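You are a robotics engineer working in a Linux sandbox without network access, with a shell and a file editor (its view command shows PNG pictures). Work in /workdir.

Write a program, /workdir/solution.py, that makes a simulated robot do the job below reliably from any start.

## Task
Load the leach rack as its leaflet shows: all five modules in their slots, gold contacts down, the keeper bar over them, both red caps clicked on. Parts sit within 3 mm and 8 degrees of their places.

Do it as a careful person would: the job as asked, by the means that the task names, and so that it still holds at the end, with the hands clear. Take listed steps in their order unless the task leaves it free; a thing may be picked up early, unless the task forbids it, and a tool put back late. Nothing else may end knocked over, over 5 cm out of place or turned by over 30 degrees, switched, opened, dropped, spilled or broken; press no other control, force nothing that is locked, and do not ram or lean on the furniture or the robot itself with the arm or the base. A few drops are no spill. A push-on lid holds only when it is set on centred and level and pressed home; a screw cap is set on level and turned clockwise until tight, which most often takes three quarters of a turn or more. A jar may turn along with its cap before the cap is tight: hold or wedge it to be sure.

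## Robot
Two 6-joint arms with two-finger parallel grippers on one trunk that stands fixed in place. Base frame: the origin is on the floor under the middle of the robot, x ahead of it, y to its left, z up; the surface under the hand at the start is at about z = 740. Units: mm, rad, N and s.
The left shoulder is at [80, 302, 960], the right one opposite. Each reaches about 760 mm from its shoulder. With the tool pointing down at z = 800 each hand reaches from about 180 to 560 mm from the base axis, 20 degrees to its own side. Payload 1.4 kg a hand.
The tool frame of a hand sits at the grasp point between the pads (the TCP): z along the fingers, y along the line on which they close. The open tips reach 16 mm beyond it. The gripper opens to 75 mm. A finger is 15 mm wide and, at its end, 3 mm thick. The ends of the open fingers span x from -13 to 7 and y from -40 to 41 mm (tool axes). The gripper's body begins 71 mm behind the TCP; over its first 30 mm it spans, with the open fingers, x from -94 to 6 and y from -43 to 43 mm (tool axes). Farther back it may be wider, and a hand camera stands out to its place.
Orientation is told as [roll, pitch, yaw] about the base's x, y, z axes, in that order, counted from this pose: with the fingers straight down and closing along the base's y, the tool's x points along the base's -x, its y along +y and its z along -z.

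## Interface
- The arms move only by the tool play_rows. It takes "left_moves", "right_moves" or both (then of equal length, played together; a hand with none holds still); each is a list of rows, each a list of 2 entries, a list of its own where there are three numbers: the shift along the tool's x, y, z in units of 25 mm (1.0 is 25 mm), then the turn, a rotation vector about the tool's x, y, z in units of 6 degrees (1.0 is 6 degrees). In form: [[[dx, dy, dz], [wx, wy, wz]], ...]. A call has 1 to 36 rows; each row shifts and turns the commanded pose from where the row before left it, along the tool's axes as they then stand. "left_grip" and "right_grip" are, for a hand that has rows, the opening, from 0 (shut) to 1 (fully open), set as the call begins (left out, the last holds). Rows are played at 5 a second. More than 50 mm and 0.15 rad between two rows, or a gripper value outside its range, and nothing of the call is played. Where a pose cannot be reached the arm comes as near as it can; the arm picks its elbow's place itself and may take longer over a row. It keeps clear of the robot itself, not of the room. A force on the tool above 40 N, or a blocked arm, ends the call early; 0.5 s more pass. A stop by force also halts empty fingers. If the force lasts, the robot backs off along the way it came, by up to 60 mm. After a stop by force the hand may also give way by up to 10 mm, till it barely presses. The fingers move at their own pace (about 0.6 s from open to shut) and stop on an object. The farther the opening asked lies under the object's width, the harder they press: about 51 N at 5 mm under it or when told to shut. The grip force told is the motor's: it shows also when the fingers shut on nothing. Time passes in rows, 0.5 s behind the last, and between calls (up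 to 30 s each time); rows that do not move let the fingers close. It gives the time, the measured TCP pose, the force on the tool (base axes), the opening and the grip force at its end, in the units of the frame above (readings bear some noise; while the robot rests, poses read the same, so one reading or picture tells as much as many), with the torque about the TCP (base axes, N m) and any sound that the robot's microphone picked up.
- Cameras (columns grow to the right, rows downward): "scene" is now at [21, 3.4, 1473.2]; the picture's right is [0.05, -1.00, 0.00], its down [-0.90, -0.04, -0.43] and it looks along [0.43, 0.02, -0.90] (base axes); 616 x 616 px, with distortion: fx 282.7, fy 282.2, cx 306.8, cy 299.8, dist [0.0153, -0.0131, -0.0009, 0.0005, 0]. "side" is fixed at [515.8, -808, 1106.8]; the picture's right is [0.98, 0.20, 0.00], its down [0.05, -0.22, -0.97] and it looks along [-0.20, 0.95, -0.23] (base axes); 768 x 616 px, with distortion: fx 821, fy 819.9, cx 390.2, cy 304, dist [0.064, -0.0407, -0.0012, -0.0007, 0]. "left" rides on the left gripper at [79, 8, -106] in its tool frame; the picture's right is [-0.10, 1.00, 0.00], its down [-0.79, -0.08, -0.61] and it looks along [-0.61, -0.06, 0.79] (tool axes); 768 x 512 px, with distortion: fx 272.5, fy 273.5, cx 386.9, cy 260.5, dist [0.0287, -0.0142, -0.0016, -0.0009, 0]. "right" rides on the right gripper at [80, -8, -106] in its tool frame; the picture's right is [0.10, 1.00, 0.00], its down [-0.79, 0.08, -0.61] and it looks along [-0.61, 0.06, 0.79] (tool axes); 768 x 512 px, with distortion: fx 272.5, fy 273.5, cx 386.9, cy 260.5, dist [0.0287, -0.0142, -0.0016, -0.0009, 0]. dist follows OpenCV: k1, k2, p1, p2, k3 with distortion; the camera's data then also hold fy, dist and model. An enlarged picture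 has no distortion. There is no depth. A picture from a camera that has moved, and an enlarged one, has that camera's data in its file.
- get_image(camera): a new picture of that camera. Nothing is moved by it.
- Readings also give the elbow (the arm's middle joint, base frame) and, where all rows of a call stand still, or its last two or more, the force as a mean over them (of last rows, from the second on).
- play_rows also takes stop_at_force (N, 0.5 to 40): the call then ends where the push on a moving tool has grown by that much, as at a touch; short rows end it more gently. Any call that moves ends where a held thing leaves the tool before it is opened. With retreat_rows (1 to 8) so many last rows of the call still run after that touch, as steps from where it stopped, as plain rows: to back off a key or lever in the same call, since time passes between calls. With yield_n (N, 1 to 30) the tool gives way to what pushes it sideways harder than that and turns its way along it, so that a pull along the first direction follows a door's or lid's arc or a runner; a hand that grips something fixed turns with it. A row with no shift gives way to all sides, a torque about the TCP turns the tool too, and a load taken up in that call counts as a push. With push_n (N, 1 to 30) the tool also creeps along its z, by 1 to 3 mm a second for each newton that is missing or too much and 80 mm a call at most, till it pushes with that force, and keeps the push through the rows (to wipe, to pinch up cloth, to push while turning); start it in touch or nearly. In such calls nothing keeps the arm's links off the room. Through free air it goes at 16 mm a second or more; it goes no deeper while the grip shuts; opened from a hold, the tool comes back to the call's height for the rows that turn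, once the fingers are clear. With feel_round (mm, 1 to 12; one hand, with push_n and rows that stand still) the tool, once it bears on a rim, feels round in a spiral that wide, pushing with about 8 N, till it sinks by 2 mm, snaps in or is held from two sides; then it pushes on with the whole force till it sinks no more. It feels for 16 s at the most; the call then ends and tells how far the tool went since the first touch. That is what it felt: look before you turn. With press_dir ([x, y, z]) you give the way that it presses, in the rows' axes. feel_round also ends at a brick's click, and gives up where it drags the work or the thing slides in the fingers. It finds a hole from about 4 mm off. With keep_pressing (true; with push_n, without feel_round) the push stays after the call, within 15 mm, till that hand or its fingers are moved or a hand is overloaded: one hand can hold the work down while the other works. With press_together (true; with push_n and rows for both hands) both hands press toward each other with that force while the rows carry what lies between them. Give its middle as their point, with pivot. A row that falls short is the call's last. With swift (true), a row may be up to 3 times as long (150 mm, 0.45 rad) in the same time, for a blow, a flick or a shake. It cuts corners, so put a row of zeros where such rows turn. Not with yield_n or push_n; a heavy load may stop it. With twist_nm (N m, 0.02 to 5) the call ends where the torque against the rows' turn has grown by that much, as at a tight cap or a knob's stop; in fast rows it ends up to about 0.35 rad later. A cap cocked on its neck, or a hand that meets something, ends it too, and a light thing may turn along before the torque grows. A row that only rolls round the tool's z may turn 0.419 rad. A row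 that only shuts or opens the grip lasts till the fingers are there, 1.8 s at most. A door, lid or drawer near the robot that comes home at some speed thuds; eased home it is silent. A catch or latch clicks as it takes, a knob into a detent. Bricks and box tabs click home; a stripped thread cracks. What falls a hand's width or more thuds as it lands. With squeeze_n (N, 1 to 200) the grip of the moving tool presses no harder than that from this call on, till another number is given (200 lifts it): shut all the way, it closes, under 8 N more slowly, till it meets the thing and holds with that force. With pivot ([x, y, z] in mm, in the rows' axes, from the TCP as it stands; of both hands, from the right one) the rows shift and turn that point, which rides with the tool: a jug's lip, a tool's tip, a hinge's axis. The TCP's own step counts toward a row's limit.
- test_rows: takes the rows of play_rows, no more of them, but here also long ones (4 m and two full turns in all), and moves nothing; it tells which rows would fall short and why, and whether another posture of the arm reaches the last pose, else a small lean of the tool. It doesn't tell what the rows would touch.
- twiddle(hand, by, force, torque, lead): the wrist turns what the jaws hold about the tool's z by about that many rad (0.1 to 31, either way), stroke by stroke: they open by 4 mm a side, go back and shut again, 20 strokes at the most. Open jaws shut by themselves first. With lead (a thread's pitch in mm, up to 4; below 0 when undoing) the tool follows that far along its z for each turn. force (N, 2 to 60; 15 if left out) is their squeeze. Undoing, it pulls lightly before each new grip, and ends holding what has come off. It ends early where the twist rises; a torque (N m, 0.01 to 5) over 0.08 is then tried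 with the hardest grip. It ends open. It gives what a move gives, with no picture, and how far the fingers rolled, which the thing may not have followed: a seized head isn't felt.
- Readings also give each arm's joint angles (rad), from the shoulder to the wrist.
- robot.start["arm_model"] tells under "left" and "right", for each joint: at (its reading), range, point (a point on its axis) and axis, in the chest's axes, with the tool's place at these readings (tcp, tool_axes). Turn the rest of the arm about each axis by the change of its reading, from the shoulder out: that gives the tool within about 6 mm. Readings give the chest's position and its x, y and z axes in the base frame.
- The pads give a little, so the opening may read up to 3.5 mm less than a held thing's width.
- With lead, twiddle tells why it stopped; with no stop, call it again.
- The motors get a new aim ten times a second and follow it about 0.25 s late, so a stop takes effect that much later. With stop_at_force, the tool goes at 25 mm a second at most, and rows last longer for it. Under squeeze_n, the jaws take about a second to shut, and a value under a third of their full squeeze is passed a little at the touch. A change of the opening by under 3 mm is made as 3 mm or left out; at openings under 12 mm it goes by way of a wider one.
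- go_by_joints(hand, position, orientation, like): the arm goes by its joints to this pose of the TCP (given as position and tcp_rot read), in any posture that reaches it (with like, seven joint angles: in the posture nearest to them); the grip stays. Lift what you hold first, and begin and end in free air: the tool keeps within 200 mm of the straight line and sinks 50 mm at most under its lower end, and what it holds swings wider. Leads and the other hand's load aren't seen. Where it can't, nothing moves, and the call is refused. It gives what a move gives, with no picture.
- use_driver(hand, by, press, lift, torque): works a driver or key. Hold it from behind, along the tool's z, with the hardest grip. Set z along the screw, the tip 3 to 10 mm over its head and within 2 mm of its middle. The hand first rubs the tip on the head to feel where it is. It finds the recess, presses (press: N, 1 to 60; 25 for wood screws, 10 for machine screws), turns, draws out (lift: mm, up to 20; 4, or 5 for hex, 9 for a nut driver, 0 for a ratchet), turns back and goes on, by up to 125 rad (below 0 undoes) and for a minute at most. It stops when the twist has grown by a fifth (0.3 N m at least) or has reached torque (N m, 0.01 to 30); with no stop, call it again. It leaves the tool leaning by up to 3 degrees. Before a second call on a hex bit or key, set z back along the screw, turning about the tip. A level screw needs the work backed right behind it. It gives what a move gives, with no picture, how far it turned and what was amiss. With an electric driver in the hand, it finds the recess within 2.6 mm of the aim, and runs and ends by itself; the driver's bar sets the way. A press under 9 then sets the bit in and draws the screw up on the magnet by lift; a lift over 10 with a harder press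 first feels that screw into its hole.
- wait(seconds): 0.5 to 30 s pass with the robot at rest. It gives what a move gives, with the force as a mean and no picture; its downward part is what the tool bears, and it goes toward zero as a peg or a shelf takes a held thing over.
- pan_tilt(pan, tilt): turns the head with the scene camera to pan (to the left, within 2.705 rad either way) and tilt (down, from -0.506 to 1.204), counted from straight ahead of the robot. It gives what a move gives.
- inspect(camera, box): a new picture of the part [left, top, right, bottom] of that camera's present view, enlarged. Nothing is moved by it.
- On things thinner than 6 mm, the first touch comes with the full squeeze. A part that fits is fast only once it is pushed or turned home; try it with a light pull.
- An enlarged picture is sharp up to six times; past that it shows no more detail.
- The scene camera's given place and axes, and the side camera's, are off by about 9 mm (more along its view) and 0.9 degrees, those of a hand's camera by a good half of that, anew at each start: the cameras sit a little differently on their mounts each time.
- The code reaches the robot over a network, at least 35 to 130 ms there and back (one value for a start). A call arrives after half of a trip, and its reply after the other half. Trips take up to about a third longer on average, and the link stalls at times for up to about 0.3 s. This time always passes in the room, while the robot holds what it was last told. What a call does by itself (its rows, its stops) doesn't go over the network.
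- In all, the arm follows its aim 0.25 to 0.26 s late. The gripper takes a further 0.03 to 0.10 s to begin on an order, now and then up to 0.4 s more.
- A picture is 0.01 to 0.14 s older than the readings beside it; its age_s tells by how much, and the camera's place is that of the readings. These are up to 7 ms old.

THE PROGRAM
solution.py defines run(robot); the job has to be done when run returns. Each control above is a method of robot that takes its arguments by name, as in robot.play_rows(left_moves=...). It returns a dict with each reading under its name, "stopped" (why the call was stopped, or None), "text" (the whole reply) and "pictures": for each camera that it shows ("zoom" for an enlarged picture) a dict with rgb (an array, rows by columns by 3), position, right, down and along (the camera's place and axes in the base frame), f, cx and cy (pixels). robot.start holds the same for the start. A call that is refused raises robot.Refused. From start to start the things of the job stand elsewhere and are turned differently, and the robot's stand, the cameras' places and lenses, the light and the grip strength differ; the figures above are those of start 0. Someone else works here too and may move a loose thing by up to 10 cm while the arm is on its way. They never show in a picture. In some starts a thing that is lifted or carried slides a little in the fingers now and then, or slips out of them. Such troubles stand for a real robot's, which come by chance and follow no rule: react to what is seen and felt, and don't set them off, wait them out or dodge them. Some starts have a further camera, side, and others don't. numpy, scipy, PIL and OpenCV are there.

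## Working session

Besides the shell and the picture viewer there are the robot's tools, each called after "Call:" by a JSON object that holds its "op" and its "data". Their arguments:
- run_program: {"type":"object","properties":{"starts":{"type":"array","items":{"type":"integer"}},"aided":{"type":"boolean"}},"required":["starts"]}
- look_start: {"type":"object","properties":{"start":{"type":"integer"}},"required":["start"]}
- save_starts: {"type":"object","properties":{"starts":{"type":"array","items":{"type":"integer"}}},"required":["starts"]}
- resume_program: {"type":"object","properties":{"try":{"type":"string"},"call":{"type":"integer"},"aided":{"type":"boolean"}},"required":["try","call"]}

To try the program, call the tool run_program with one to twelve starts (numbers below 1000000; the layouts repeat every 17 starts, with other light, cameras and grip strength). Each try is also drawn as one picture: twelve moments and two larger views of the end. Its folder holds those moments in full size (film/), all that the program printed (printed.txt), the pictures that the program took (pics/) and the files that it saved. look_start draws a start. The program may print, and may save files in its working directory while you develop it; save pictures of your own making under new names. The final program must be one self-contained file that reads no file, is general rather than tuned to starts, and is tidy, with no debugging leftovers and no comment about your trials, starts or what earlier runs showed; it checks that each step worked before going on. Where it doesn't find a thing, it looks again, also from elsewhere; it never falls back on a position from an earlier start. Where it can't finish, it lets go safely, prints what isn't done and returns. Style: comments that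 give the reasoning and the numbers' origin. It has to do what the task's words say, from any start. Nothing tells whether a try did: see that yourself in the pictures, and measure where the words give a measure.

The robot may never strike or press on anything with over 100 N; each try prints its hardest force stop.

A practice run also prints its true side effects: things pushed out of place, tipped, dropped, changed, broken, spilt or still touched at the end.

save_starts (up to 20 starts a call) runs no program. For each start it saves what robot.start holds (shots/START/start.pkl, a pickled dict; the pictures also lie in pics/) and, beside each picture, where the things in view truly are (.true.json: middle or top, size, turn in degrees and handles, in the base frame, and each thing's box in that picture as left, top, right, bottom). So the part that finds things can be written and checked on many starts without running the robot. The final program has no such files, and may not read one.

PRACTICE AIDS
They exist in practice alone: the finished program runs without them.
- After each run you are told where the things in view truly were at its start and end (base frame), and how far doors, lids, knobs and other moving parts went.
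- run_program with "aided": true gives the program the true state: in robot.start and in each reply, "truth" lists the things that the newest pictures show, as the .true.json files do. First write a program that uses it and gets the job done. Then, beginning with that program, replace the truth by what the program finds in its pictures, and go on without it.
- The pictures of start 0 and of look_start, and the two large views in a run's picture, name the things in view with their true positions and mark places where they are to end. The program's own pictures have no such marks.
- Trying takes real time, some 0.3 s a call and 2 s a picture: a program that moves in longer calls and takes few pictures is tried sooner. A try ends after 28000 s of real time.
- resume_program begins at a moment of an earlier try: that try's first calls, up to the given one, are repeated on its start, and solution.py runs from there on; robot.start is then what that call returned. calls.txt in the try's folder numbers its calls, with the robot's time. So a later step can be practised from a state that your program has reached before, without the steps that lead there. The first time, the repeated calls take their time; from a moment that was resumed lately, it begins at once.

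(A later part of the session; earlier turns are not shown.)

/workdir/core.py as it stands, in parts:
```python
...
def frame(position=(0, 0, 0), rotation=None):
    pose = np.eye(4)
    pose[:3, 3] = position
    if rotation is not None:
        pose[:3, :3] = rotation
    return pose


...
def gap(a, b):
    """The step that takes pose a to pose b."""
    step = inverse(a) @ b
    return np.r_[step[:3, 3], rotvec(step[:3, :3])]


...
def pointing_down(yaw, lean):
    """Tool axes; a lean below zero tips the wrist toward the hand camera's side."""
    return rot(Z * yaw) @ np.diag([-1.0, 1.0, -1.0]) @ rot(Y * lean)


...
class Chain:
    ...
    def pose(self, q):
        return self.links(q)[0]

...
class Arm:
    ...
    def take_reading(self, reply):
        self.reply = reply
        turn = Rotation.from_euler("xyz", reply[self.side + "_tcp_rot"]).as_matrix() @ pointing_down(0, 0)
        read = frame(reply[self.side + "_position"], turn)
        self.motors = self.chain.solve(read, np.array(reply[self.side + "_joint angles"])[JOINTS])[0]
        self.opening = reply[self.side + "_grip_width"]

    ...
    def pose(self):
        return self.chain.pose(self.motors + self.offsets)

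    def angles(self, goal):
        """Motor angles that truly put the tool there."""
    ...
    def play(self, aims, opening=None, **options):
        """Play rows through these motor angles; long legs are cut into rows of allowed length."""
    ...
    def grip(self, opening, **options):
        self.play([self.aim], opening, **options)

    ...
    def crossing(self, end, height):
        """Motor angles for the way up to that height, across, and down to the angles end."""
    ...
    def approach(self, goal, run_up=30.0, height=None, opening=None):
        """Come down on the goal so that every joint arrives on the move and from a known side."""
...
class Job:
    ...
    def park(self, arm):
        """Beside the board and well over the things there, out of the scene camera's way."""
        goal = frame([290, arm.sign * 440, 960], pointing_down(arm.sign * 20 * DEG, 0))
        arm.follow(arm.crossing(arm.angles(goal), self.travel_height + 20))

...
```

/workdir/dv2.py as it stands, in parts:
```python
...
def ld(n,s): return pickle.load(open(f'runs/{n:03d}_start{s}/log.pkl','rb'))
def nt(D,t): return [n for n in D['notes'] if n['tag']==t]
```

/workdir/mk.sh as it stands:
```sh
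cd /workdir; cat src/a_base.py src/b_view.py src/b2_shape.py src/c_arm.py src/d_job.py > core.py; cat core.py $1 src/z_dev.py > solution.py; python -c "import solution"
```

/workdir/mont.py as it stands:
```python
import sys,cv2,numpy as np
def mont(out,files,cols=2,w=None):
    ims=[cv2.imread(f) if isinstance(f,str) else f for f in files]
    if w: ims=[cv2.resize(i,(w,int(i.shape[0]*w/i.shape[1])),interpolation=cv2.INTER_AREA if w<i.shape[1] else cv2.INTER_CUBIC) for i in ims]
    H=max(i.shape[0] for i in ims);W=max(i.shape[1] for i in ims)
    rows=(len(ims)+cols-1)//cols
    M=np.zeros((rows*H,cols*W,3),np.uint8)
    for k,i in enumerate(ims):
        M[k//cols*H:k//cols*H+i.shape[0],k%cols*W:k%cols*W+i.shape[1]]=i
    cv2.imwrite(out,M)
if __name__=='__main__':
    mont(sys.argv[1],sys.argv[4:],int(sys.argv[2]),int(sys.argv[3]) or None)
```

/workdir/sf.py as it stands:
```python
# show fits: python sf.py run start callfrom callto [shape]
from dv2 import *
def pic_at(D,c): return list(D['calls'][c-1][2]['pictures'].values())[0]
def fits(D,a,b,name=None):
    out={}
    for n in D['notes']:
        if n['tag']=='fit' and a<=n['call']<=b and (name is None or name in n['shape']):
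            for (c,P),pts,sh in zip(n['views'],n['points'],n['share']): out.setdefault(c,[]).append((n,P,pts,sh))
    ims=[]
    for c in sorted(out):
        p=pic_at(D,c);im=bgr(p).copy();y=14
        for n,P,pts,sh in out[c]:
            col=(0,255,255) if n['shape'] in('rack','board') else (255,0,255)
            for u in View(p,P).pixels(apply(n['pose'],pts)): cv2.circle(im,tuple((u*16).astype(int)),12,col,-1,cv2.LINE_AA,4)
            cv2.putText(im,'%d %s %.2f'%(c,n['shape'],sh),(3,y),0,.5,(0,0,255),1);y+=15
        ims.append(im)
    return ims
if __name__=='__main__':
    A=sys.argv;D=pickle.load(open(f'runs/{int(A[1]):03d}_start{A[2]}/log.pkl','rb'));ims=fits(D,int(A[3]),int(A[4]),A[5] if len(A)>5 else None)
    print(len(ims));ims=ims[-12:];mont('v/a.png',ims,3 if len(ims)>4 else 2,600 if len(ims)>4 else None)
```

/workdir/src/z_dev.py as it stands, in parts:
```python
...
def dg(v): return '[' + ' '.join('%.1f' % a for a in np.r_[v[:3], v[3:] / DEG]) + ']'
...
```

Call:
{"op": "run_program", "data": {"starts": [0,4]}}

```text
start 0: the program ran to its end; ended at 264 s after 151 calls; force stops 0; side effects: none; picture: runs/014_start0/film.png
truly, at the start (base frame, mm): scrap module middle [390.0, 205.0, 764.0], turned 0.0 degrees; laptop scrap module middle [430.0, -60.0, 763.0], turned 0.0 degrees; scrap module middle [390.0, 250.0, 764.0], turned 0.0 degrees; laptop scrap module middle [430.0, -105.0, 763.0], turned 0.0 degrees; scrap module middle [390.0, 295.0, 764.0], turned 0.0 degrees; keeper bar middle [275.0, -80.0, 762.0], turned -7.0 degrees; post cap middle [358.0, -68.0, 756.0], turned 126.0 degrees; post cap middle [308.0, 134.0, 757.0], turned 171.0 degrees; folded scrub top middle [409.0, -374.0, 769.0], turned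 -89.0 degrees; folded scrub top middle [426.0, -369.0, 749.0], turned -91.0 degrees; blue scrub top middle [420.0, 535.0, 758.0], its own corners (two of the hem, then the upper outer ends) [[337.0, 731.0, 742.0], [204.0, 380.0, 741.0], [512.0, 314.0, 741.0], [481.0, 813.0, 747.0]], the middle of its top edge [535.0, 536.0, 752.0], 38% lying open; rack kit board middle [390.0, 70.0, 749.0], turned -90.0 degrees; leach rack middle [420.0, 70.0, 776.0], turned -90.0 degrees
truly, at the end (base frame, mm): scrap module middle [376.0, 70.0, 771.0], turned -90.0 degrees; laptop scrap module middle [398.0, 70.0, 771.0], turned -90.0 degrees; scrap module middle [420.0, 70.0, 771.0], turned -90.0 degrees; laptop scrap module middle [442.0, 70.0, 771.0], turned -90.0 degrees; scrap module middle [464.0, 70.0, 771.0], turned -90.0 degrees; keeper bar middle [317.0, -32.0, 762.0], turned -9.0 degrees; post cap middle [358.0, -68.0, 756.0], turned 126.0 degrees; post cap middle [308.0, 134.0, 757.0], turned 171.0 degrees; rack kit board middle [390.0, 70.0, 749.0], turned -90.0 degrees; leach rack middle [420.0, 70.0, 776.0], turned -90.0 degrees; folded scrub top middle [409.0, -374.0, 769.0], turned -89.0 degrees; folded scrub top middle [426.0, -369.0, 749.0], turned -91.0 degrees; leach rack leaflet middle [676.0, 71.0, 873.0], turned -80.0 degrees
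 [-7.1 0.1 2.5 -0.0 -0.2 -0.2] [0.2 0.2 0.3 0.3 0.6 0.3]
  hover [-6.41 -0.06  2.01 -6.41 -0.16  2.08]
   slid [0.68, 0.5444444444444444]
   measure 116 [0.97 0.98] [0.1 0.0 -0.6 -0.1 -0.1 -0.1] [0.59 0.96] [-7.4 0.1 2.3 -0.1 -0.4 -0.2] [0.2 0.2 0.3 0.3 0.7 0.3]
  hover [-0.96  0.24  0.65 -0.96  0.03  0.82]
   slid [0.7105263157894737, 0.5617977528089888]
   measure 119 [0.98 0.98] [0.1 -0.1 -0.2 -0.1 -0.1 -0.1] [0.71 0.94] [-7.0 0.1 2.4 -0.1 -0.5 -0.2] [0.2 0.2 0.3 0.3 0.7 0.3]
  hover [-0.93  0.32 -0.32 -0.93  0.73 -0.13]
   slid [0.5964912280701754, 0.6612903225806451]
   measure 122 [0.9  0.99] [-0.0 -0.4 -0.9 -0.1 -0.1 -0.1] [0.59 0.96] [-6.9 0.2 2.2 0.0 -0.5 -0.3] [0.3 0.2 0.3 0.3 0.8 0.3]
  down [-0.5 -0.0 0.6 -0.3 -0.3 0.2] [0.4, 0.1, 4.3]
  check 127 [0.0 -0.1 0.5 -0.3 0.5 -0.0] [0.96]
short module left 1.59 [449. -90. 749.] lean 32 [-7.8  0.  32.9] yaws 2 -90
   take 129 45 [-1.5 0.7 46.6 1.2 -0.1 -0.5] [0.85] [1.6 0.2 0.9 0.4 0.3 0.2]
   take 131 0 [-0.4 0.2 -0.6 0.3 0.4 -0.5] [0.71] [2.2 0.3 0.8 0.6 0.3 0.2]
   slid [0.6197183098591549, 0.67]
   measure 135 [0.99 0.99] [0.4 1.0 -1.1 0.1 -0.1 -0.0] [0.63 0.98] [-5.9 -0.0 3.2 -0.0 -0.4 -0.1] [0.3 0.2 0.3 0.3 0.7 0.3]
  hover [-5.38 -0.03  3.37 -5.38 -0.07  3.62]
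   slid [0.6428571428571429, 0.5714285714285714]
   measure 138 [0.93 1.  ] [0.3 0.6 -1.4 0.0 -0.1 -0.0] [0.65 0.94] [-6.0 0.1 3.3 -0.2 -0.6 -0.2] [0.3 0.2 0.3 0.3 0.7 0.3]
  hover [-1.45 -1.28 -0.19 -1.45 -1.46 -0.43]
   slid [0.6052631578947368, 0.59375]
   measure 141 [0.93 1.  ] [0.4 0.6 -1.2 0.0 -0.2 -0.0] [0.63 0.96] [-6.0 0.1 3.1 -0.2 -0.7 -0.1] [0.2 0.2 0.3 0.3 0.7 0.3]
  hover [-0.59 -0.08 -0.25 -0.59  0.23 -0.14]
   slid [0.5961538461538461, 0.6716417910447762]
   measure 144 [0.91 0.99] [0.1 0.5 -1.7 -0.0 -0.1 -0.0] [0.56 0.97] [-6.1 0.1 2.9 0.1 -0.4 -0.2] [0.4 0.2 0.3 0.3 0.8 0.3]
  down [-0.2 0.1 0.8 0.1 0.1 0.1] [-0.4, 0.1, 3.5]
  check 149 [-0.5 -0.1 0.7 -0.4 0.3 -0.0] [0.98]
keeper bar left 0.56 [294. -70. 749.] lean 12 [-2.7  0.  28.6] yaws -96 0
Traceback (most recent call last):
  File "solution.py", line 1107, in run
    try: _run(_Rec(robot))
         ~~~~^^^^^^^^^^^^^
  File "solution.py", line 1074, in run
    job.load(shape, seat)
    ~~~~~~~~^^^^^^^^^^^^^
  File "solution.py", line 1043, in load
    held = self.take(shape, plan, self.surroundings(without=pose))
  File "solution.py", line 967, in take
    raise Trouble(f"the {shape.name} is not where it was")
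<run_path>.Trouble: the keeper bar is not where it was

start 4: the program ran to its end; ended at 320 s after 192 calls; force stops 0; side effects: lr board is still touched; picture: runs/014_start4/film.png
truly, at the start (base frame, mm): scrap module middle [440.0, 155.0, 764.0], turned 0.0 degrees; laptop scrap module middle [480.0, -110.0, 763.0], turned 0.0 degrees; scrap module middle [440.0, 200.0, 764.0], turned 0.0 degrees; laptop scrap module middle [480.0, -155.0, 763.0], turned 0.0 degrees; scrap module middle [440.0, 245.0, 764.0], turned 0.0 degrees; keeper bar middle [440.0, -208.0, 762.0], turned 86.0 degrees; post cap middle [402.0, -157.0, 756.0], turned 174.0 degrees; post cap middle [308.0, -21.0, 756.0], turned 44.0 degrees; folded scrub top middle [459.0, -424.0, 769.0], turned -89.0 degrees; folded scrub top middle [476.0, -419.0, 749.0], turned -91.0 degrees; rack kit board middle [440.0, 20.0, 749.0], turned -90.0 degrees; leach rack middle [470.0, 20.0, 776.0], turned -90.0 degrees; blue scrub top middle [470.0, 485.0, 758.0], its own corners (two of the hem, then the upper outer ends) [[387.0, 681.0, 742.0], [254.0, 330.0, 741.0], [562.0, 264.0, 741.0], [531.0, 763.0, 747.0]], the middle of its top edge [585.0, 486.0, 752.0], 38% lying open
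truly, at the end (base frame, mm): scrap module middle [426.0, 20.0, 771.0], turned -90.0 degrees; laptop scrap module middle [448.0, 19.0, 771.0], turned 90.0 degrees; scrap module middle [470.0, 21.0, 771.0], turned -90.0 degrees; laptop scrap module middle [492.0, 20.0, 771.0], turned 90.0 degrees; scrap module middle [514.0, 20.0, 771.0], turned -90.0 degrees; keeper bar middle [469.0, 20.0, 801.0], turned 90.0 degrees; post cap middle [402.0, -157.0, 756.0], turned 174.0 degrees; post cap middle [308.0, -21.0, 756.0], turned 44.0 degrees; rack kit board middle [440.0, 20.0, 749.0], turned -90.0 degrees; leach rack middle [470.0, 20.0, 776.0], turned -90.0 degrees; folded scrub top middle [459.0, -424.0, 769.0], turned -89.0 degrees; folded scrub top middle [476.0, -419.0, 749.0], turned -91.0 degrees; leach rack leaflet middle [722.0, -16.0, 873.0], turned -87.0 degrees
over [-0.23 -0.33  0.91 -0.23 -0.14  1.6 ]
   measure 145 [0.96 0.98] [-0.6 0.5 -1.2 0.1 -0.0 0.0] [0.6  0.93] [-2.9 0.2 -0.4 -0.0 -0.4 -0.1] [0.4 0.2 0.3 0.3 0.8 0.3]
  down [0.1 -0.1 0.7 0.2 -1.1 0.0] [0.5, -0.6, 3.0]
  check 150 [-0.4 -0.1 0.8 -0.0 0.1 0.0] [0.97]
short module right 1.15 [ 471. -168.  747.] lean 22 [-5.3  0.  33. ] yaws -2 90
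   take 152 45 [0.1 1.7 44.9 -0.8 0.1 -0.1] [0.92] [2.6 0.1 1.0 0.3 0.3 0.2]
   take 154 0 [0.3 0.1 -0.0 -2.1 -0.1 -0.0] [0.9] [3.0 0.1 1.0 0.3 0.3 0.2]
   measure 158 [0.98 0.99] [0.2 -0.0 -1.1 0.1 -0.1 0.0] [0.69 0.98] [-4.1 0.1 -1.0 0.1 0.2 0.0] [0.2 0.1 0.2 0.2 0.5 0.3]
  hover [-4.85  1.9  -2.71 -4.85  2.06 -3.19]
   slid [0.6410256410256411, 0.5818181818181818]
   measure 161 [0.99 0.99] [0.6 0.3 -1.3 0.1 -0.1 0.0] [0.66 0.95] [-4.6 0.0 -1.2 0.1 -0.1 0.1] [0.2 0.1 0.3 0.3 0.6 0.3]
  hover [0.23 0.48 0.27 0.23 0.44 0.79]
   measure 164 [0.95 1.  ] [0.3 0.3 -1.7 0.1 -0.1 0.0] [0.59 0.98] [-4.3 0.1 -1.6 0.1 0.5 0.1] [0.3 0.2 0.2 0.3 0.6 0.3]
  down [0.1 -0.2 0.6 0.2 0.1 -0.1] [2.3, 2.5, 3.3]
  check 169 [0.1 -0.1 0.8 0.5 -0.0 -0.0] [0.99]
keeper bar right 0.97 [ 428. -219.  748.] lean 22 [-5.3  0.  29. ] yaws -6 0
   take 171 45 [3.0 -3.3 47.8 -3.3 0.6 -0.1] [0.96] [0.5 0.5 0.8 3.6 0.5 0.1]
   take 173 0 [0.3 -1.2 0.4 -4.8 0.1 -0.0] [0.94] [0.4 0.2 0.5 2.1 0.3 0.1]
   measure 177 [1. 1.] [-0.8 0.1 -0.5 0.0 0.0 -0.1] [0.97 1.  ] [0.2 0.7 -0.3 0.1 0.5 0.1] [0.4 0.1 0.5 0.4 0.3 0.1]
  hover [ 0.36 -0.69  0.37  0.36 -0.38 -0.92]
   measure 180 [1. 1.] [-1.0 0.2 -0.2 -0.0 0.0 -0.1] [0.99 1.  ] [0.1 0.9 0.4 0.1 0.7 0.2] [0.4 0.1 0.5 0.4 0.3 0.1]
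  hover [-0.12 -0.38 -0.12 -0.13  0.43 -1.31]
   measure 183 [1. 1.] [-1.3 0.0 -0.6 -0.0 -0.0 -0.0] [0.99 0.92] [-0.0 0.4 0.7 0.1 0.2 0.1] [0.4 0.1 0.5 0.4 0.3 0.1]
  down [0.4 0.0 -0.3 -0.1 -0.3 0.2] [0.3, 0.6, 1.8]
  check 188 [-0.2 -0.2 -0.6 0.1 0.8 0.0] [0.96]
cap left 2.05 [303. -26. 747.] lean 32 [-7.8  0.  21.9] yaws -109 -30
   take 190 45 [-6.8 1.5 49.0 -0.0 0.0 0.1] [0.69] [0.9 0.1 0.7 0.5 0.5 0.5]
Traceback (most recent call last):
  File "solution.py", line 1107, in run
    try: _run(_Rec(robot))
         ~~~~^^^^^^^^^^^^^
  File "solution.py", line 1074, in run
    job.load(shape, seat)
    ~~~~~~~~^^^^^^^^^^^^^
  File "solution.py", line 1043, in load
    held = self.take(shape, plan, self.surroundings(without=pose))
  File "solution.py", line 967, in take
    raise Trouble(f"the {shape.name} is not where it was")
<run_path>.Trouble: the cap is not where it was
```

```bash
cd /workdir; cat runs/014_start0/printed.txt | cut -c1-200
```

```text
[433.321  85.189 756.534] 1.871356919261988 [array([-0.028,  0.007, -0.006, -0.013,  0.034, -0.021]), array([ 0.037, -0.011,  0.009, -0.111, -0.006, -0.014])] [-31.742  -0.104  -8.003  -0.     -0.    
residual [0.5 0.8 0.9 0.1 0.1 0.1]
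keeper bar [293.8 -69.5 748.6] 84.5
short module [449.3 -89.9 748.5] 1.7
long module [397.5 264.3 748.5] 1.8
long module [396.1 309.  748.6] 1.8
cap [319.5 145.6 748.5] 44.2
cap [376.5 -54.9 748.5] 176.9
long module [398.9 219.4 748.5] 1.6
short module [452.2 -44.9 748.5] 1.7
long module left 0.67 [399. 219. 749.] lean 12 [-2.7  0.  32.6] yaws 2 -90
   take 36 45 [2.1 -1.3 44.7 0.1 0.2 -0.2] [0.99] [0.8 0.1 1.0 0.3 0.3 0.1]
   take 38 0 [0.3 1.8 0.0 2.0 -0.1 0.1] [0.94] [1.4 0.1 1.0 0.3 0.3 0.1]
   take 40 0 [-0.0 0.9 -0.0 1.9 -0.1 -0.1] [0.97] [1.4 0.2 1.0 0.3 0.3 0.1]
   measure 44 [1. 1.] [-0.5 -0.7 0.0 -0.1 -0.0 -0.1] [0.65 1.  ] [-2.2 -0.1 -0.9 0.1 -0.4 -0.3] [0.2 0.2 0.3 0.3 0.4 0.2]
  hover [-2.75  0.31 -1.13 -2.75 -0.11 -1.34]
   measure 47 [1.   0.99] [-0.4 -0.7 0.0 -0.1 -0.0 -0.1] [0.72 1.  ] [-2.3 -0.1 -0.8 0.1 -0.3 -0.4] [0.2 0.2 0.4 0.2 0.4 0.2]
  hover [-0.16  0.01 -0.13 -0.16 -0.17  0.02]
   measure 50 [1. 1.] [-0.4 -0.9 -0.2 -0.1 -0.1 -0.1] [0.8  0.99] [-1.8 -0.0 -0.2 -0.2 -0.4 -0.2] [0.3 0.2 0.3 0.3 0.4 0.2]
  down [0.0 -0.3 1.4 -0.3 -0.1 -0.1] [-0.6, -0.8, 3.7]
  check 55 [0.1 -0.1 -0.1 0.1 0.5 -0.0] [1.]
long module left 0.53 [398. 264. 749.] lean 12 [-2.7  0.  32.6] yaws 2 -90
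   take 57 45 [1.4 -1.6 45.0 0.0 0.1 -0.4] [0.98] [0.8 0.1 1.0 0.3 0.3 0.1]
   take 59 0 [-0.5 2.2 -0.4 2.2 0.2 0.2] [0.97] [1.4 0.1 1.0 0.3 0.3 0.1]
   take 61 0 [-0.3 1.8 -0.1 2.6 -0.1 -0.2] [0.97] [1.5 0.1 1.0 0.3 0.3 0.1]
   take 63 0 [1.1 1.3 0.5 2.2 0.3 0.2] [0.95] [1.7 0.1 1.0 0.3 0.3 0.1]
   measure 67 [1.   0.99] [0.1 0.0 -0.1 -0.0 -0.1 -0.1] [0.72 1.  ] [-1.7 0.1 -0.5 -0.1 -0.5 -0.5] [0.2 0.2 0.3 0.3 0.4 0.2]
  hover [-0.54  0.86 -0.05 -0.55  0.16  0.45]
   measure 70 [1. 1.] [-0.4 -0.2 -0.4 -0.1 -0.1 -0.1] [0.66 1.  ] [-1.8 -0.0 -0.8 -0.1 -0.4 -0.3] [0.2 0.2 0.3 0.2 0.4 0.2]
  hover [-1.09  0.06 -1.64 -1.09  0.31 -1.58]
   measure 73 [1. 1.] [-0.0 -0.1 -0.3 -0.1 -0.1 -0.1] [0.74 0.96] [-1.2 0.1 -0.4 -0.1 -0.5 -0.4] [0.3 0.2 0.3 0.2 0.4 0.2]
  hover [0.93 0.45 0.44 0.93 0.22 1.57]
   slid [0.6349206349206349, 1.0]
   measure 76 [0.99 1.  ] [-0.7 -0.2 -0.4 -0.1 -0.1 -0.1] [0.81 1.  ] [-1.9 -0.0 -0.5 -0.0 0.1 0.0] [0.2 0.2 0.3 0.3 0.4 0.2]
  down [0.1 0.2 0.4 -0.2 0.2 0.2] [0.0, 0.4, 2.9]
  check 81 [0.0 -0.1 0.2 0.1 0.4 -0.1] [1.]
long module left 0.86 [396. 309. 749.] lean 12 [-2.7  0.  32.6] yaws 2 -90
   take 83 45 [2.1 -2.7 45.9 -0.5 0.1 -0.1] [0.99] [0.8 0.1 1.0 0.3 0.3 0.1]
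   take 85 0 [-0.9 2.2 0.7 2.3 0.2 -0.1] [0.97] [1.3 0.1 1.0 0.3 0.3 0.1]
   take 87 0 [0.6 0.9 0.8 1.4 -0.0 -0.1] [0.91] [1.3 0.2 1.0 0.5 0.3 0.1]
   measure 91 [0.99 1.  ] [-0.2 0.9 -0.4 -0.0 -0.0 -0.1] [0.69 0.98] [-1.6 -0.1 -0.5 -0.1 -0.1 -0.2] [0.3 0.2 0.3 0.2 0.4 0.2]
  hover [-1.36 -1.42 -2.38 -1.36 -2.   -2.66]
   measure 94 [1. 1.] [-0.1 0.8 -0.3 -0.0 -0.1 -0.1] [0.69 1.  ] [-1.6 0.1 -0.4 -0.0 -0.3 -0.4] [0.2 0.2 0.3 0.2 0.4 0.2]
  hover [-1.23  0.55 -0.27 -1.24 -0.36  0.42]
   measure 97 [1. 1.] [-0.3 0.7 -0.4 -0.0 -0.1 -0.1] [0.73 1.  ] [-1.4 -0.0 -0.6 0.0 -0.2 -0.3] [0.3 0.2 0.3 0.2 0.4 0.2]
  hover [ 0.22 -0.1   0.33  0.22  0.5   0.34]
   measure 100 [1. 1.] [-0.3 0.6 -0.9 -0.0 -0.1 -0.1] [0.65 1.  ] [-1.4 0.0 -1.2 0.0 0.2 -0.1] [0.3 0.2 0.3 0.3 0.4 0.2]
  down [0.4 0.1 0.6 0.0 0.2 0.2] [0.5, -1.2, 3.9]
  check 105 [-0.1 -0.0 -0.0 0.1 0.3 -0.0] [0.99]
short module left 0.97 [452. -45. 749.] lean 22 [-5.3  0.  33. ] yaws 2 -90
   take 107 45 [0.4 0.8 47.5 1.7 0.1 -0.3] [0.94] [2.1 0.1 1.0 0.3 0.3 0.2]
   take 109 0 [1.1 0.9 0.4 2.2 -0.2 -0.2] [0.84] [2.7 0.2 1.0 0.4 0.3 0.2]
   slid [0.5915492957746479, 0.6736842105263158]
   measure 113 [1.   0.99] [0.2 0.2 -0.5 -0.1 -0.1 -0.1] [0.65 0.98] [-7.1 0.1 2.5 -0.0 -0.2 -0.2] [0.2 0.2 0.3 0.3 0.6 0.3]
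  hover [-6.41 -0.06  2.01 -6.41 -0.16  2.08]
   slid [0.68, 0.5444444444444444]
   measure 116 [0.97 0.98] [0.1 0.0 -0.6 -0.1 -0.1 -0.1] [0.59 0.96] [-7.4 0.1 2.3 -0.1 -0.4 -0.2] [0.2 0.2 0.3 0.3 0.7 0.3]
  hover [-0.96  0.24  0.65 -0.96  0.03  0.82]
   slid [0.7105263157894737, 0.5617977528089888]
   measure 119 [0.98 0.98] [0.1 -0.1 -0.2 -0.1 -0.1 -0.1] [0.71 0.94] [-7.0 0.1 2.4 -0.1 -0.5 -0.2] [0.2 0.2 0.3 0.3 0.7 0.3]
  hover [-0.93  0.32 -0.32 -0.93  0.73 -0.13]
   slid [0.5964912280701754, 0.6612903225806451]
   measure 122 [0.9  0.99] [-0.0 -0.4 -0.9 -0.1 -0.1 -0.1] [0.59 0.96] [-6.9 0.2 2.2 0.0 -0.5 -0.3] [0.3 0.2 0.3 0.3 0.8 0.3]
  down [-0.5 -0.0 0.6 -0.3 -0.3 0.2] [0.4, 0.1, 4.3]
  check 127 [0.0 -0.1 0.5 -0.3 0.5 -0.0] [0.96]
short module left 1.59 [449. -90. 749.] lean 32 [-7.8  0.  32.9] yaws 2 -90
   take 129 45 [-1.5 0.7 46.6 1.2 -0.1 -0.5] [0.85] [1.6 0.2 0.9 0.4 0.3 0.2]
   take 131 0 [-0.4 0.2 -0.6 0.3 0.4 -0.5] [0.71] [2.2 0.3 0.8 0.6 0.3 0.2]
   slid [0.6197183098591549, 0.67]
   measure 135 [0.99 0.99] [0.4 1.0 -1.1 0.1 -0.1 -0.0] [0.63 0.98] [-5.9 -0.0 3.2 -0.0 -0.4 -0.1] [0.3 0.2 0.3 0.3 0.7 0.3]
  hover [-5.38 -0.03  3.37 -5.38 -0.07  3.62]
   slid [0.6428571428571429, 0.5714285714285714]
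   measure 138 [0.93 1.  ] [0.3 0.6 -1.4 0.0 -0.1 -0.0] [0.65 0.94] [-6.0 0.1 3.3 -0.2 -0.6 -0.2] [0.3 0.2 0.3 0.3 0.7 0.3]
  hover [-1.45 -1.28 -0.19 -1.45 -1.46 -0.43]
   slid [0.6052631578947368, 0.59375]
   measure 141 [0.93 1.  ] [0.4 0.6 -1.2 0.0 -0.2 -0.0] [0.63 0.96] [-6.0 0.1 3.1 -0.2 -0.7 -0.1] [0.2 0.2 0.3 0.3 0.7 0.3]
  hover [-0.59 -0.08 -0.25 -0.59  0.23 -0.14]
   slid [0.5961538461538461, 0.6716417910447762]
   measure 144 [0.91 0.99] [0.1 0.5 -1.7 -0.0 -0.1 -0.0] [0.56 0.97] [-6.1 0.1 2.9 0.1 -0.4 -0.2] [0.4 0.2 0.3 0.3 0.8 0.3]
  down [-0.2 0.1 0.8 0.1 0.1 0.1] [-0.4, 0.1, 3.5]
  check 149 [-0.5 -0.1 0.7 -0.4 0.3 -0.0] [0.98]
keeper bar left 0.56 [294. -70. 749.] lean 12 [-2.7  0.  28.6] yaws -96 0
Traceback (most recent call last):
  File "solution.py", line 1107, in run
    try: _run(_Rec(robot))
         ~~~~^^^^^^^^^^^^^
  File "solution.py", line 1074, in run
    job.load(shape, seat)
    ~~~~~~~~^^^^^^^^^^^^^
  File "solution.py", line 1043, in load
    held = self.take(shape, plan, self.surroundings(without=pose))
  File "solution.py", line 967, in take
    raise Trouble(f"the {shape.name} is not where it was")
<run_path>.Trouble: the keeper bar is not where it was
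```

```bash
cd /workdir && python sf.py 14 4 189 193 cap; python - <<'E'
from dv2 import *
D=ld(14,4)
for n,kw,r in D['calls'][-4:]:
    print(n,{k:(len(v) if 'moves' in k else v) for k,v in kw.items()},r.get('left_position'),r.get('left_contact_force'),r.get('left_tcp_rot'))
for n in nt(D,'fit')[-2:]: print(n['shape'],n['prior'][:3,3],n['start'][:3,3],n['pose'][:3,3],n['share'])
E
```

```text
2
play_rows {'left_moves': 36, 'left_grip': 0.48} [311.5, -6.6, 813.7] [0.1, -0.8, 2.6] [-0.066, -0.504, -1.731]
inspect {'camera': 'left', 'box': [320, 116, 448, 201]} None None None
play_rows {'left_moves': 7, 'left_grip': 0.48} [309.2, -13.8, 764.0] [-0.5, 0.3, 2.6] [-0.068, -0.508, -1.731]
inspect {'camera': 'left', 'box': [326, 183, 454, 268]} None None None
cap [303.444 -26.366 747.193] [303.895 -29.69  747.192] [301.584 -33.77  743.531] [np.float64(0.6935483870967742)]
cap [301.584 -33.77  743.531] [299.535 -37.297 743.526] [301.306 -32.657 746.028] [np.float64(0.1935483870967742)]
```

View /workdir/v/a.png

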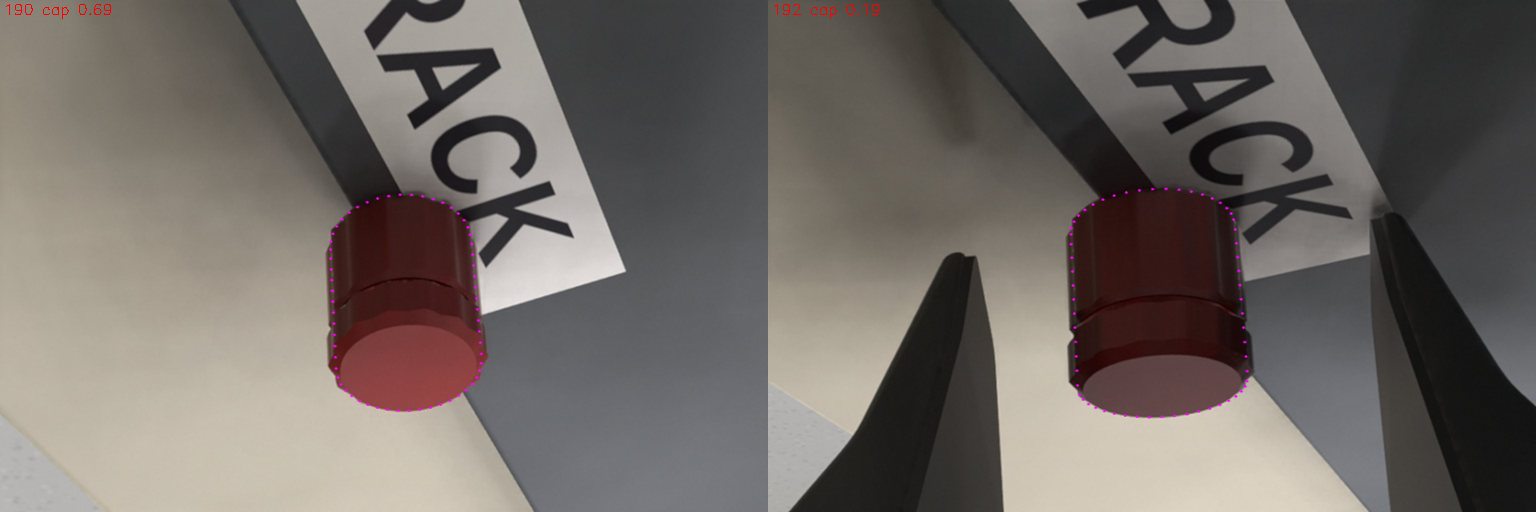

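```bash
cd /workdir && cat > e9.py <<'E'
def run(robot):
    job = Job(robot)
    for arm in job.arms:
        job.park(arm)
        G=frame([400,arm.sign*150,900],pointing_down(-arm.sign*1.0,-0.3))
        def tests(tag):
            arm.approach(G);print(tag,dg(gap(G,arm.pose)),((arm.motors-arm.aim)*1e3).round())
        for k in range(3): tests('before')
        job.park(arm)
        path=arm.crossing(arm.angles(G),900)
        ok=arm.play(path,stop_at_force=0.5);print(ok,arm.reply['text'][:400])
        print('stopped at',arm.pose[:3,3])
        arm.grip(40);print('after a still row',arm.pose[:3,3],((arm.motors-arm.aim)*1e3).round())
        tests('after stop')
        job.park(arm)
        P=arm.command
        r=robot.go_by_joints(hand=arm.side,position=list(P[:3,3]),orientation=list(Rotation.from_matrix(P[:3,:3]@pointing_down(0,0).T).as_euler('xyz')),like=list(np.insert(arm.aim,2,0)))
        print(r['text'][:700]);arm.take_reading(r);print(((arm.motors-arm.aim)*1e3).round())
        arm.grip(40);print('after a still row',arm.pose[:3,3],((arm.motors-arm.aim)*1e3).round())
        for k in range(2): tests('after resync')
        job.park(arm)
E
sh mk.sh e9.py
```

```text
(no output)
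```

Call:
{"op": "run_program", "data": {"starts": [4]}}

```text
start 4: the program ran to its end; ended at 91 s after 28 calls; force stops 0; side effects: none; picture: runs/015_start4/film.png
truly, at the start (base frame, mm): scrap module middle [440.0, 155.0, 764.0], turned 0.0 degrees; laptop scrap module middle [480.0, -110.0, 763.0], turned 0.0 degrees; scrap module middle [440.0, 200.0, 764.0], turned 0.0 degrees; laptop scrap module middle [480.0, -155.0, 763.0], turned 0.0 degrees; scrap module middle [440.0, 245.0, 764.0], turned 0.0 degrees; keeper bar middle [440.0, -208.0, 762.0], turned 86.0 degrees; post cap middle [402.0, -157.0, 756.0], turned 174.0 degrees; post cap middle [308.0, -21.0, 756.0], turned 44.0 degrees; folded scrub top middle [459.0, -424.0, 769.0], turned -89.0 degrees; folded scrub top middle [476.0, -419.0, 749.0], turned -91.0 degrees; rack kit board middle [440.0, 20.0, 749.0], turned -90.0 degrees; leach rack middle [470.0, 20.0, 776.0], turned -90.0 degrees; blue scrub top middle [470.0, 485.0, 758.0], its own corners (two of the hem, then the upper outer ends) [[387.0, 681.0, 742.0], [254.0, 330.0, 741.0], [562.0, 264.0, 741.0], [531.0, 763.0, 747.0]], the middle of its top edge [585.0, 486.0, 752.0], 38% lying open
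truly, at the end (base frame, mm): scrap module middle [440.0, 155.0, 764.0], turned 0.0 degrees; laptop scrap module middle [480.0, -110.0, 763.0], turned 0.0 degrees; scrap module middle [440.0, 200.0, 764.0], turned 0.0 degrees; laptop scrap module middle [480.0, -155.0, 763.0], turned 0.0 degrees; scrap module middle [440.0, 245.0, 764.0], turned 0.0 degrees; keeper bar middle [440.0, -208.0, 762.0], turned 86.0 degrees; post cap middle [402.0, -157.0, 756.0], turned 174.0 degrees; post cap middle [308.0, -21.0, 756.0], turned 44.0 degrees; folded scrub top middle [459.0, -424.0, 769.0], turned -89.0 degrees; folded scrub top middle [476.0, -419.0, 749.0], turned -91.0 degrees; blue scrub top middle [470.0, 485.0, 758.0], its own corners (two of the hem, then the upper outer ends) [[387.0, 681.0, 742.0], [254.0, 330.0, 741.0], [562.0, 264.0, 741.0], [531.0, 763.0, 747.0]], the middle of its top edge [585.0, 486.0, 752.0], 38% lying open
 0.002]
right_contact_force: [-1.1, -0.5, -1.1]
right_wrist_torque: [0.0, -0.03, 0.02]
right_grip_width: 75.0
right_finger_force: 0.0
right_joint angles: [-0.396, 0.108, 0.0, 1.791, 1.26, 1.593, -0.396]
right_elbow: [105.1, -318.9, 1222.2]
chest position: [0.2, 0.1, 959.9]
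chest axes: [[1.0, 0.0, 0.0], [0.0, 1.0, 0.0], 
[  1.  11.   6. -12.  -9.  -9.]
after a still row [287.3 439.9 959.2] [  1.   9.   8. -14.  -9.  -9.]
after resync [1.8 -0.0 2.1 0.1 0.1 0.1] [  3. -14.   3.   2.   9.   4.]
after resync [-0.3 0.1 -0.2 0.1 -0.1 0.1] [  3. -14.  -5.   8.   7.   4.]
before [1.5 0.8 1.7 -0.3 0.3 -0.1] [  5. -14.  -6.  10.   7.   4.]
before [1.6 0.5 1.5 -0.3 0.3 -0.1] [  4. -14.  -5.  10.   7.   2.]
before [0.9 0.1 0.8 0.1 0.2 -0.1] [  5. -16.  -4.   7.  11.   3.]
  [stopped] 20 play_rows stopped in row 1 (right hand): the force on the tool changed by as much as was asked; the commanded pose now lies on the row's line, as far along as the tool got
False time_s: 64.5
left_position: [287.6, 439.2, 960.3]
left_tcp_rot: [0.0, 0.001, 0.349]
left_contact_force: [-0.3, -0.1, 1.0]
left_wrist_torque: [0.01, -0.01, 0.0]
left_grip_width: 40.0
left_finger_force: 0.1
left_joint angles: [-0.52, 0.148, 0.0, 1.744, 1.25, 1.571, -0.171]
left_elbow: [111.0, 329.1, 1221.1]
right_position: [288.1, -439.3, 957.5]
right_tcp_rot: [0.004, 0.007, -0.346]
right_contact_fo
stopped at [ 288.1   -439.299  957.5  ]
after a still row [ 287.9   -439.599  957.5  ] [-1. -0.  0. -0.  0. -0.]
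after stop [1.2 -1.9 0.0 0.2 0.3 0.3] [  1. -12. -10.  12.  14.   5.]
time_s: 77.0
left_position: [287.5, 439.3, 960.3]
left_tcp_rot: [0.0, 0.001, 0.349]
left_contact_force: [-0.5, -1.2, 0.1]
left_wrist_torque: [-0.03, 0.0, 0.01]
left_grip_width: 40.0
left_finger_force: 0.1
left_joint angles: [-0.52, 0.148, 0.0, 1.744, 1.251, 1.571, -0.171]
left_elbow: [111.0, 329.1, 1221.1]
right_position: [287.7, -439.2, 959.0]
right_tcp_rot: [0.0, 0.004, -0.353]
right_contact_force: [-1.2, 1.5, -2.3]
right_wrist_torque: [-0.07, -0.1, 0.02]
right_grip_width: 40.0
right_finger_force: 0.0
right_joint angles: [-0.522, 0.152, 0.0, 1.747, 1.248, 1.571, -0.168]
right_elbow: [112.2, -330.0, 1221.0]
chest position: [0.2, 0.1, 959.9]
chest axes: [[1.0, 0.0, 0.0], [0.0, 1.0, 0.0], [0.
[  2.  13.   3. -11.  -8.  -5.]
after a still row [ 287.5   -439.1    959.201] [ 2. 13.  3. -9. -8. -5.]
after resync [0.3 0.5 -0.1 0.3 0.1 -0.0] [  7. -19.  -2.   6.  16.   8.]
after resync [-0.4 0.6 -0.2 -0.0 0.1 0.3] [  6. -14.  -9.  12.  13.  12.]
```

```bash
cd /workdir && cat runs/015_start4/printed.txt | cut -c1-200 | head -40
```

```text
before [2.1 0.2 2.0 0.4 0.5 -0.1] [  2. -10. -11.  14.   8.   4.]
before [1.0 -0.7 1.8 0.2 0.3 -0.2] [  5. -11.  -8.  10.   9.  10.]
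before [1.6 -0.5 1.3 -0.1 0.1 -0.3] [  4. -16.   1.   3.  10.  12.]
  [stopped] 6 play_rows stopped in row 1 (left hand): the force on the tool changed by as much as was asked; the commanded pose now lies on the row's line, as far along as the tool got
False time_s: 19.5
left_position: [287.4, 436.5, 957.7]
left_tcp_rot: [0.0, 0.009, 0.347]
left_contact_force: [0.7, -0.2, -0.7]
left_wrist_torque: [-0.05, -0.03, 0.0]
left_grip_width: 75.0
left_finger_force: 0.0
left_joint angles: [-0.513, 0.15, 0.0, 1.754, 1.246, 1.573, -0.166]
left_elbow: [112.0, 329.0, 1221.0]
right_position: [287.0, -417.5, 961.4]
right_tcp_rot: [-0.014, 0.024, 0.002]
right_contact_
stopped at [287.4 436.5 957.7]
after a still row [287.4 436.6 957.7] [-0.  0. -0.  0.  0. -0.]
after stop [1.0 -1.1 0.2 -0.1 0.4 0.2] [  8. -15.  -4.  11.  15.   9.]
time_s: 31.9
left_position: [287.2, 439.8, 959.2]
left_tcp_rot: [0.0, 0.002, 0.351]
left_contact_force: [1.4, -0.1, -2.2]
left_wrist_torque: [0.0, -0.11, -0.07]
left_grip_width: 40.0
left_finger_force: 0.1
left_joint angles: [-0.524, 0.148, 0.0, 1.749, 1.246, 1.571, -0.173]
left_elbow: [111.1, 328.9, 1221.0]
right_position: [287.1, -417.5, 961.4]
right_tcp_rot: [-0.014, 0.024, 0.002]
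right_contact_force: [-1.1, -0.5, -1.1]
right_wrist_torque: [0.0, -0.03, 0.02]
right_grip_width: 75.0
right_finger_force: 0.0
right_joint angles: [-0.396, 0.108, 0.0, 1.791, 1.26, 1.593, -0.396]
right_elbow: [105.1, -318.9, 1222.2]
chest position: [0.2, 0.1, 959.9]
chest axes: [[1.0, 0.0, 0.0], [0.0, 1.0, 0.0], 
[  1.  11.   6. -12.  -9.  -9.]
after a still row [287.3 439.9 959.2] [  1.   9.   8. -14.  -9.  -9.]
```

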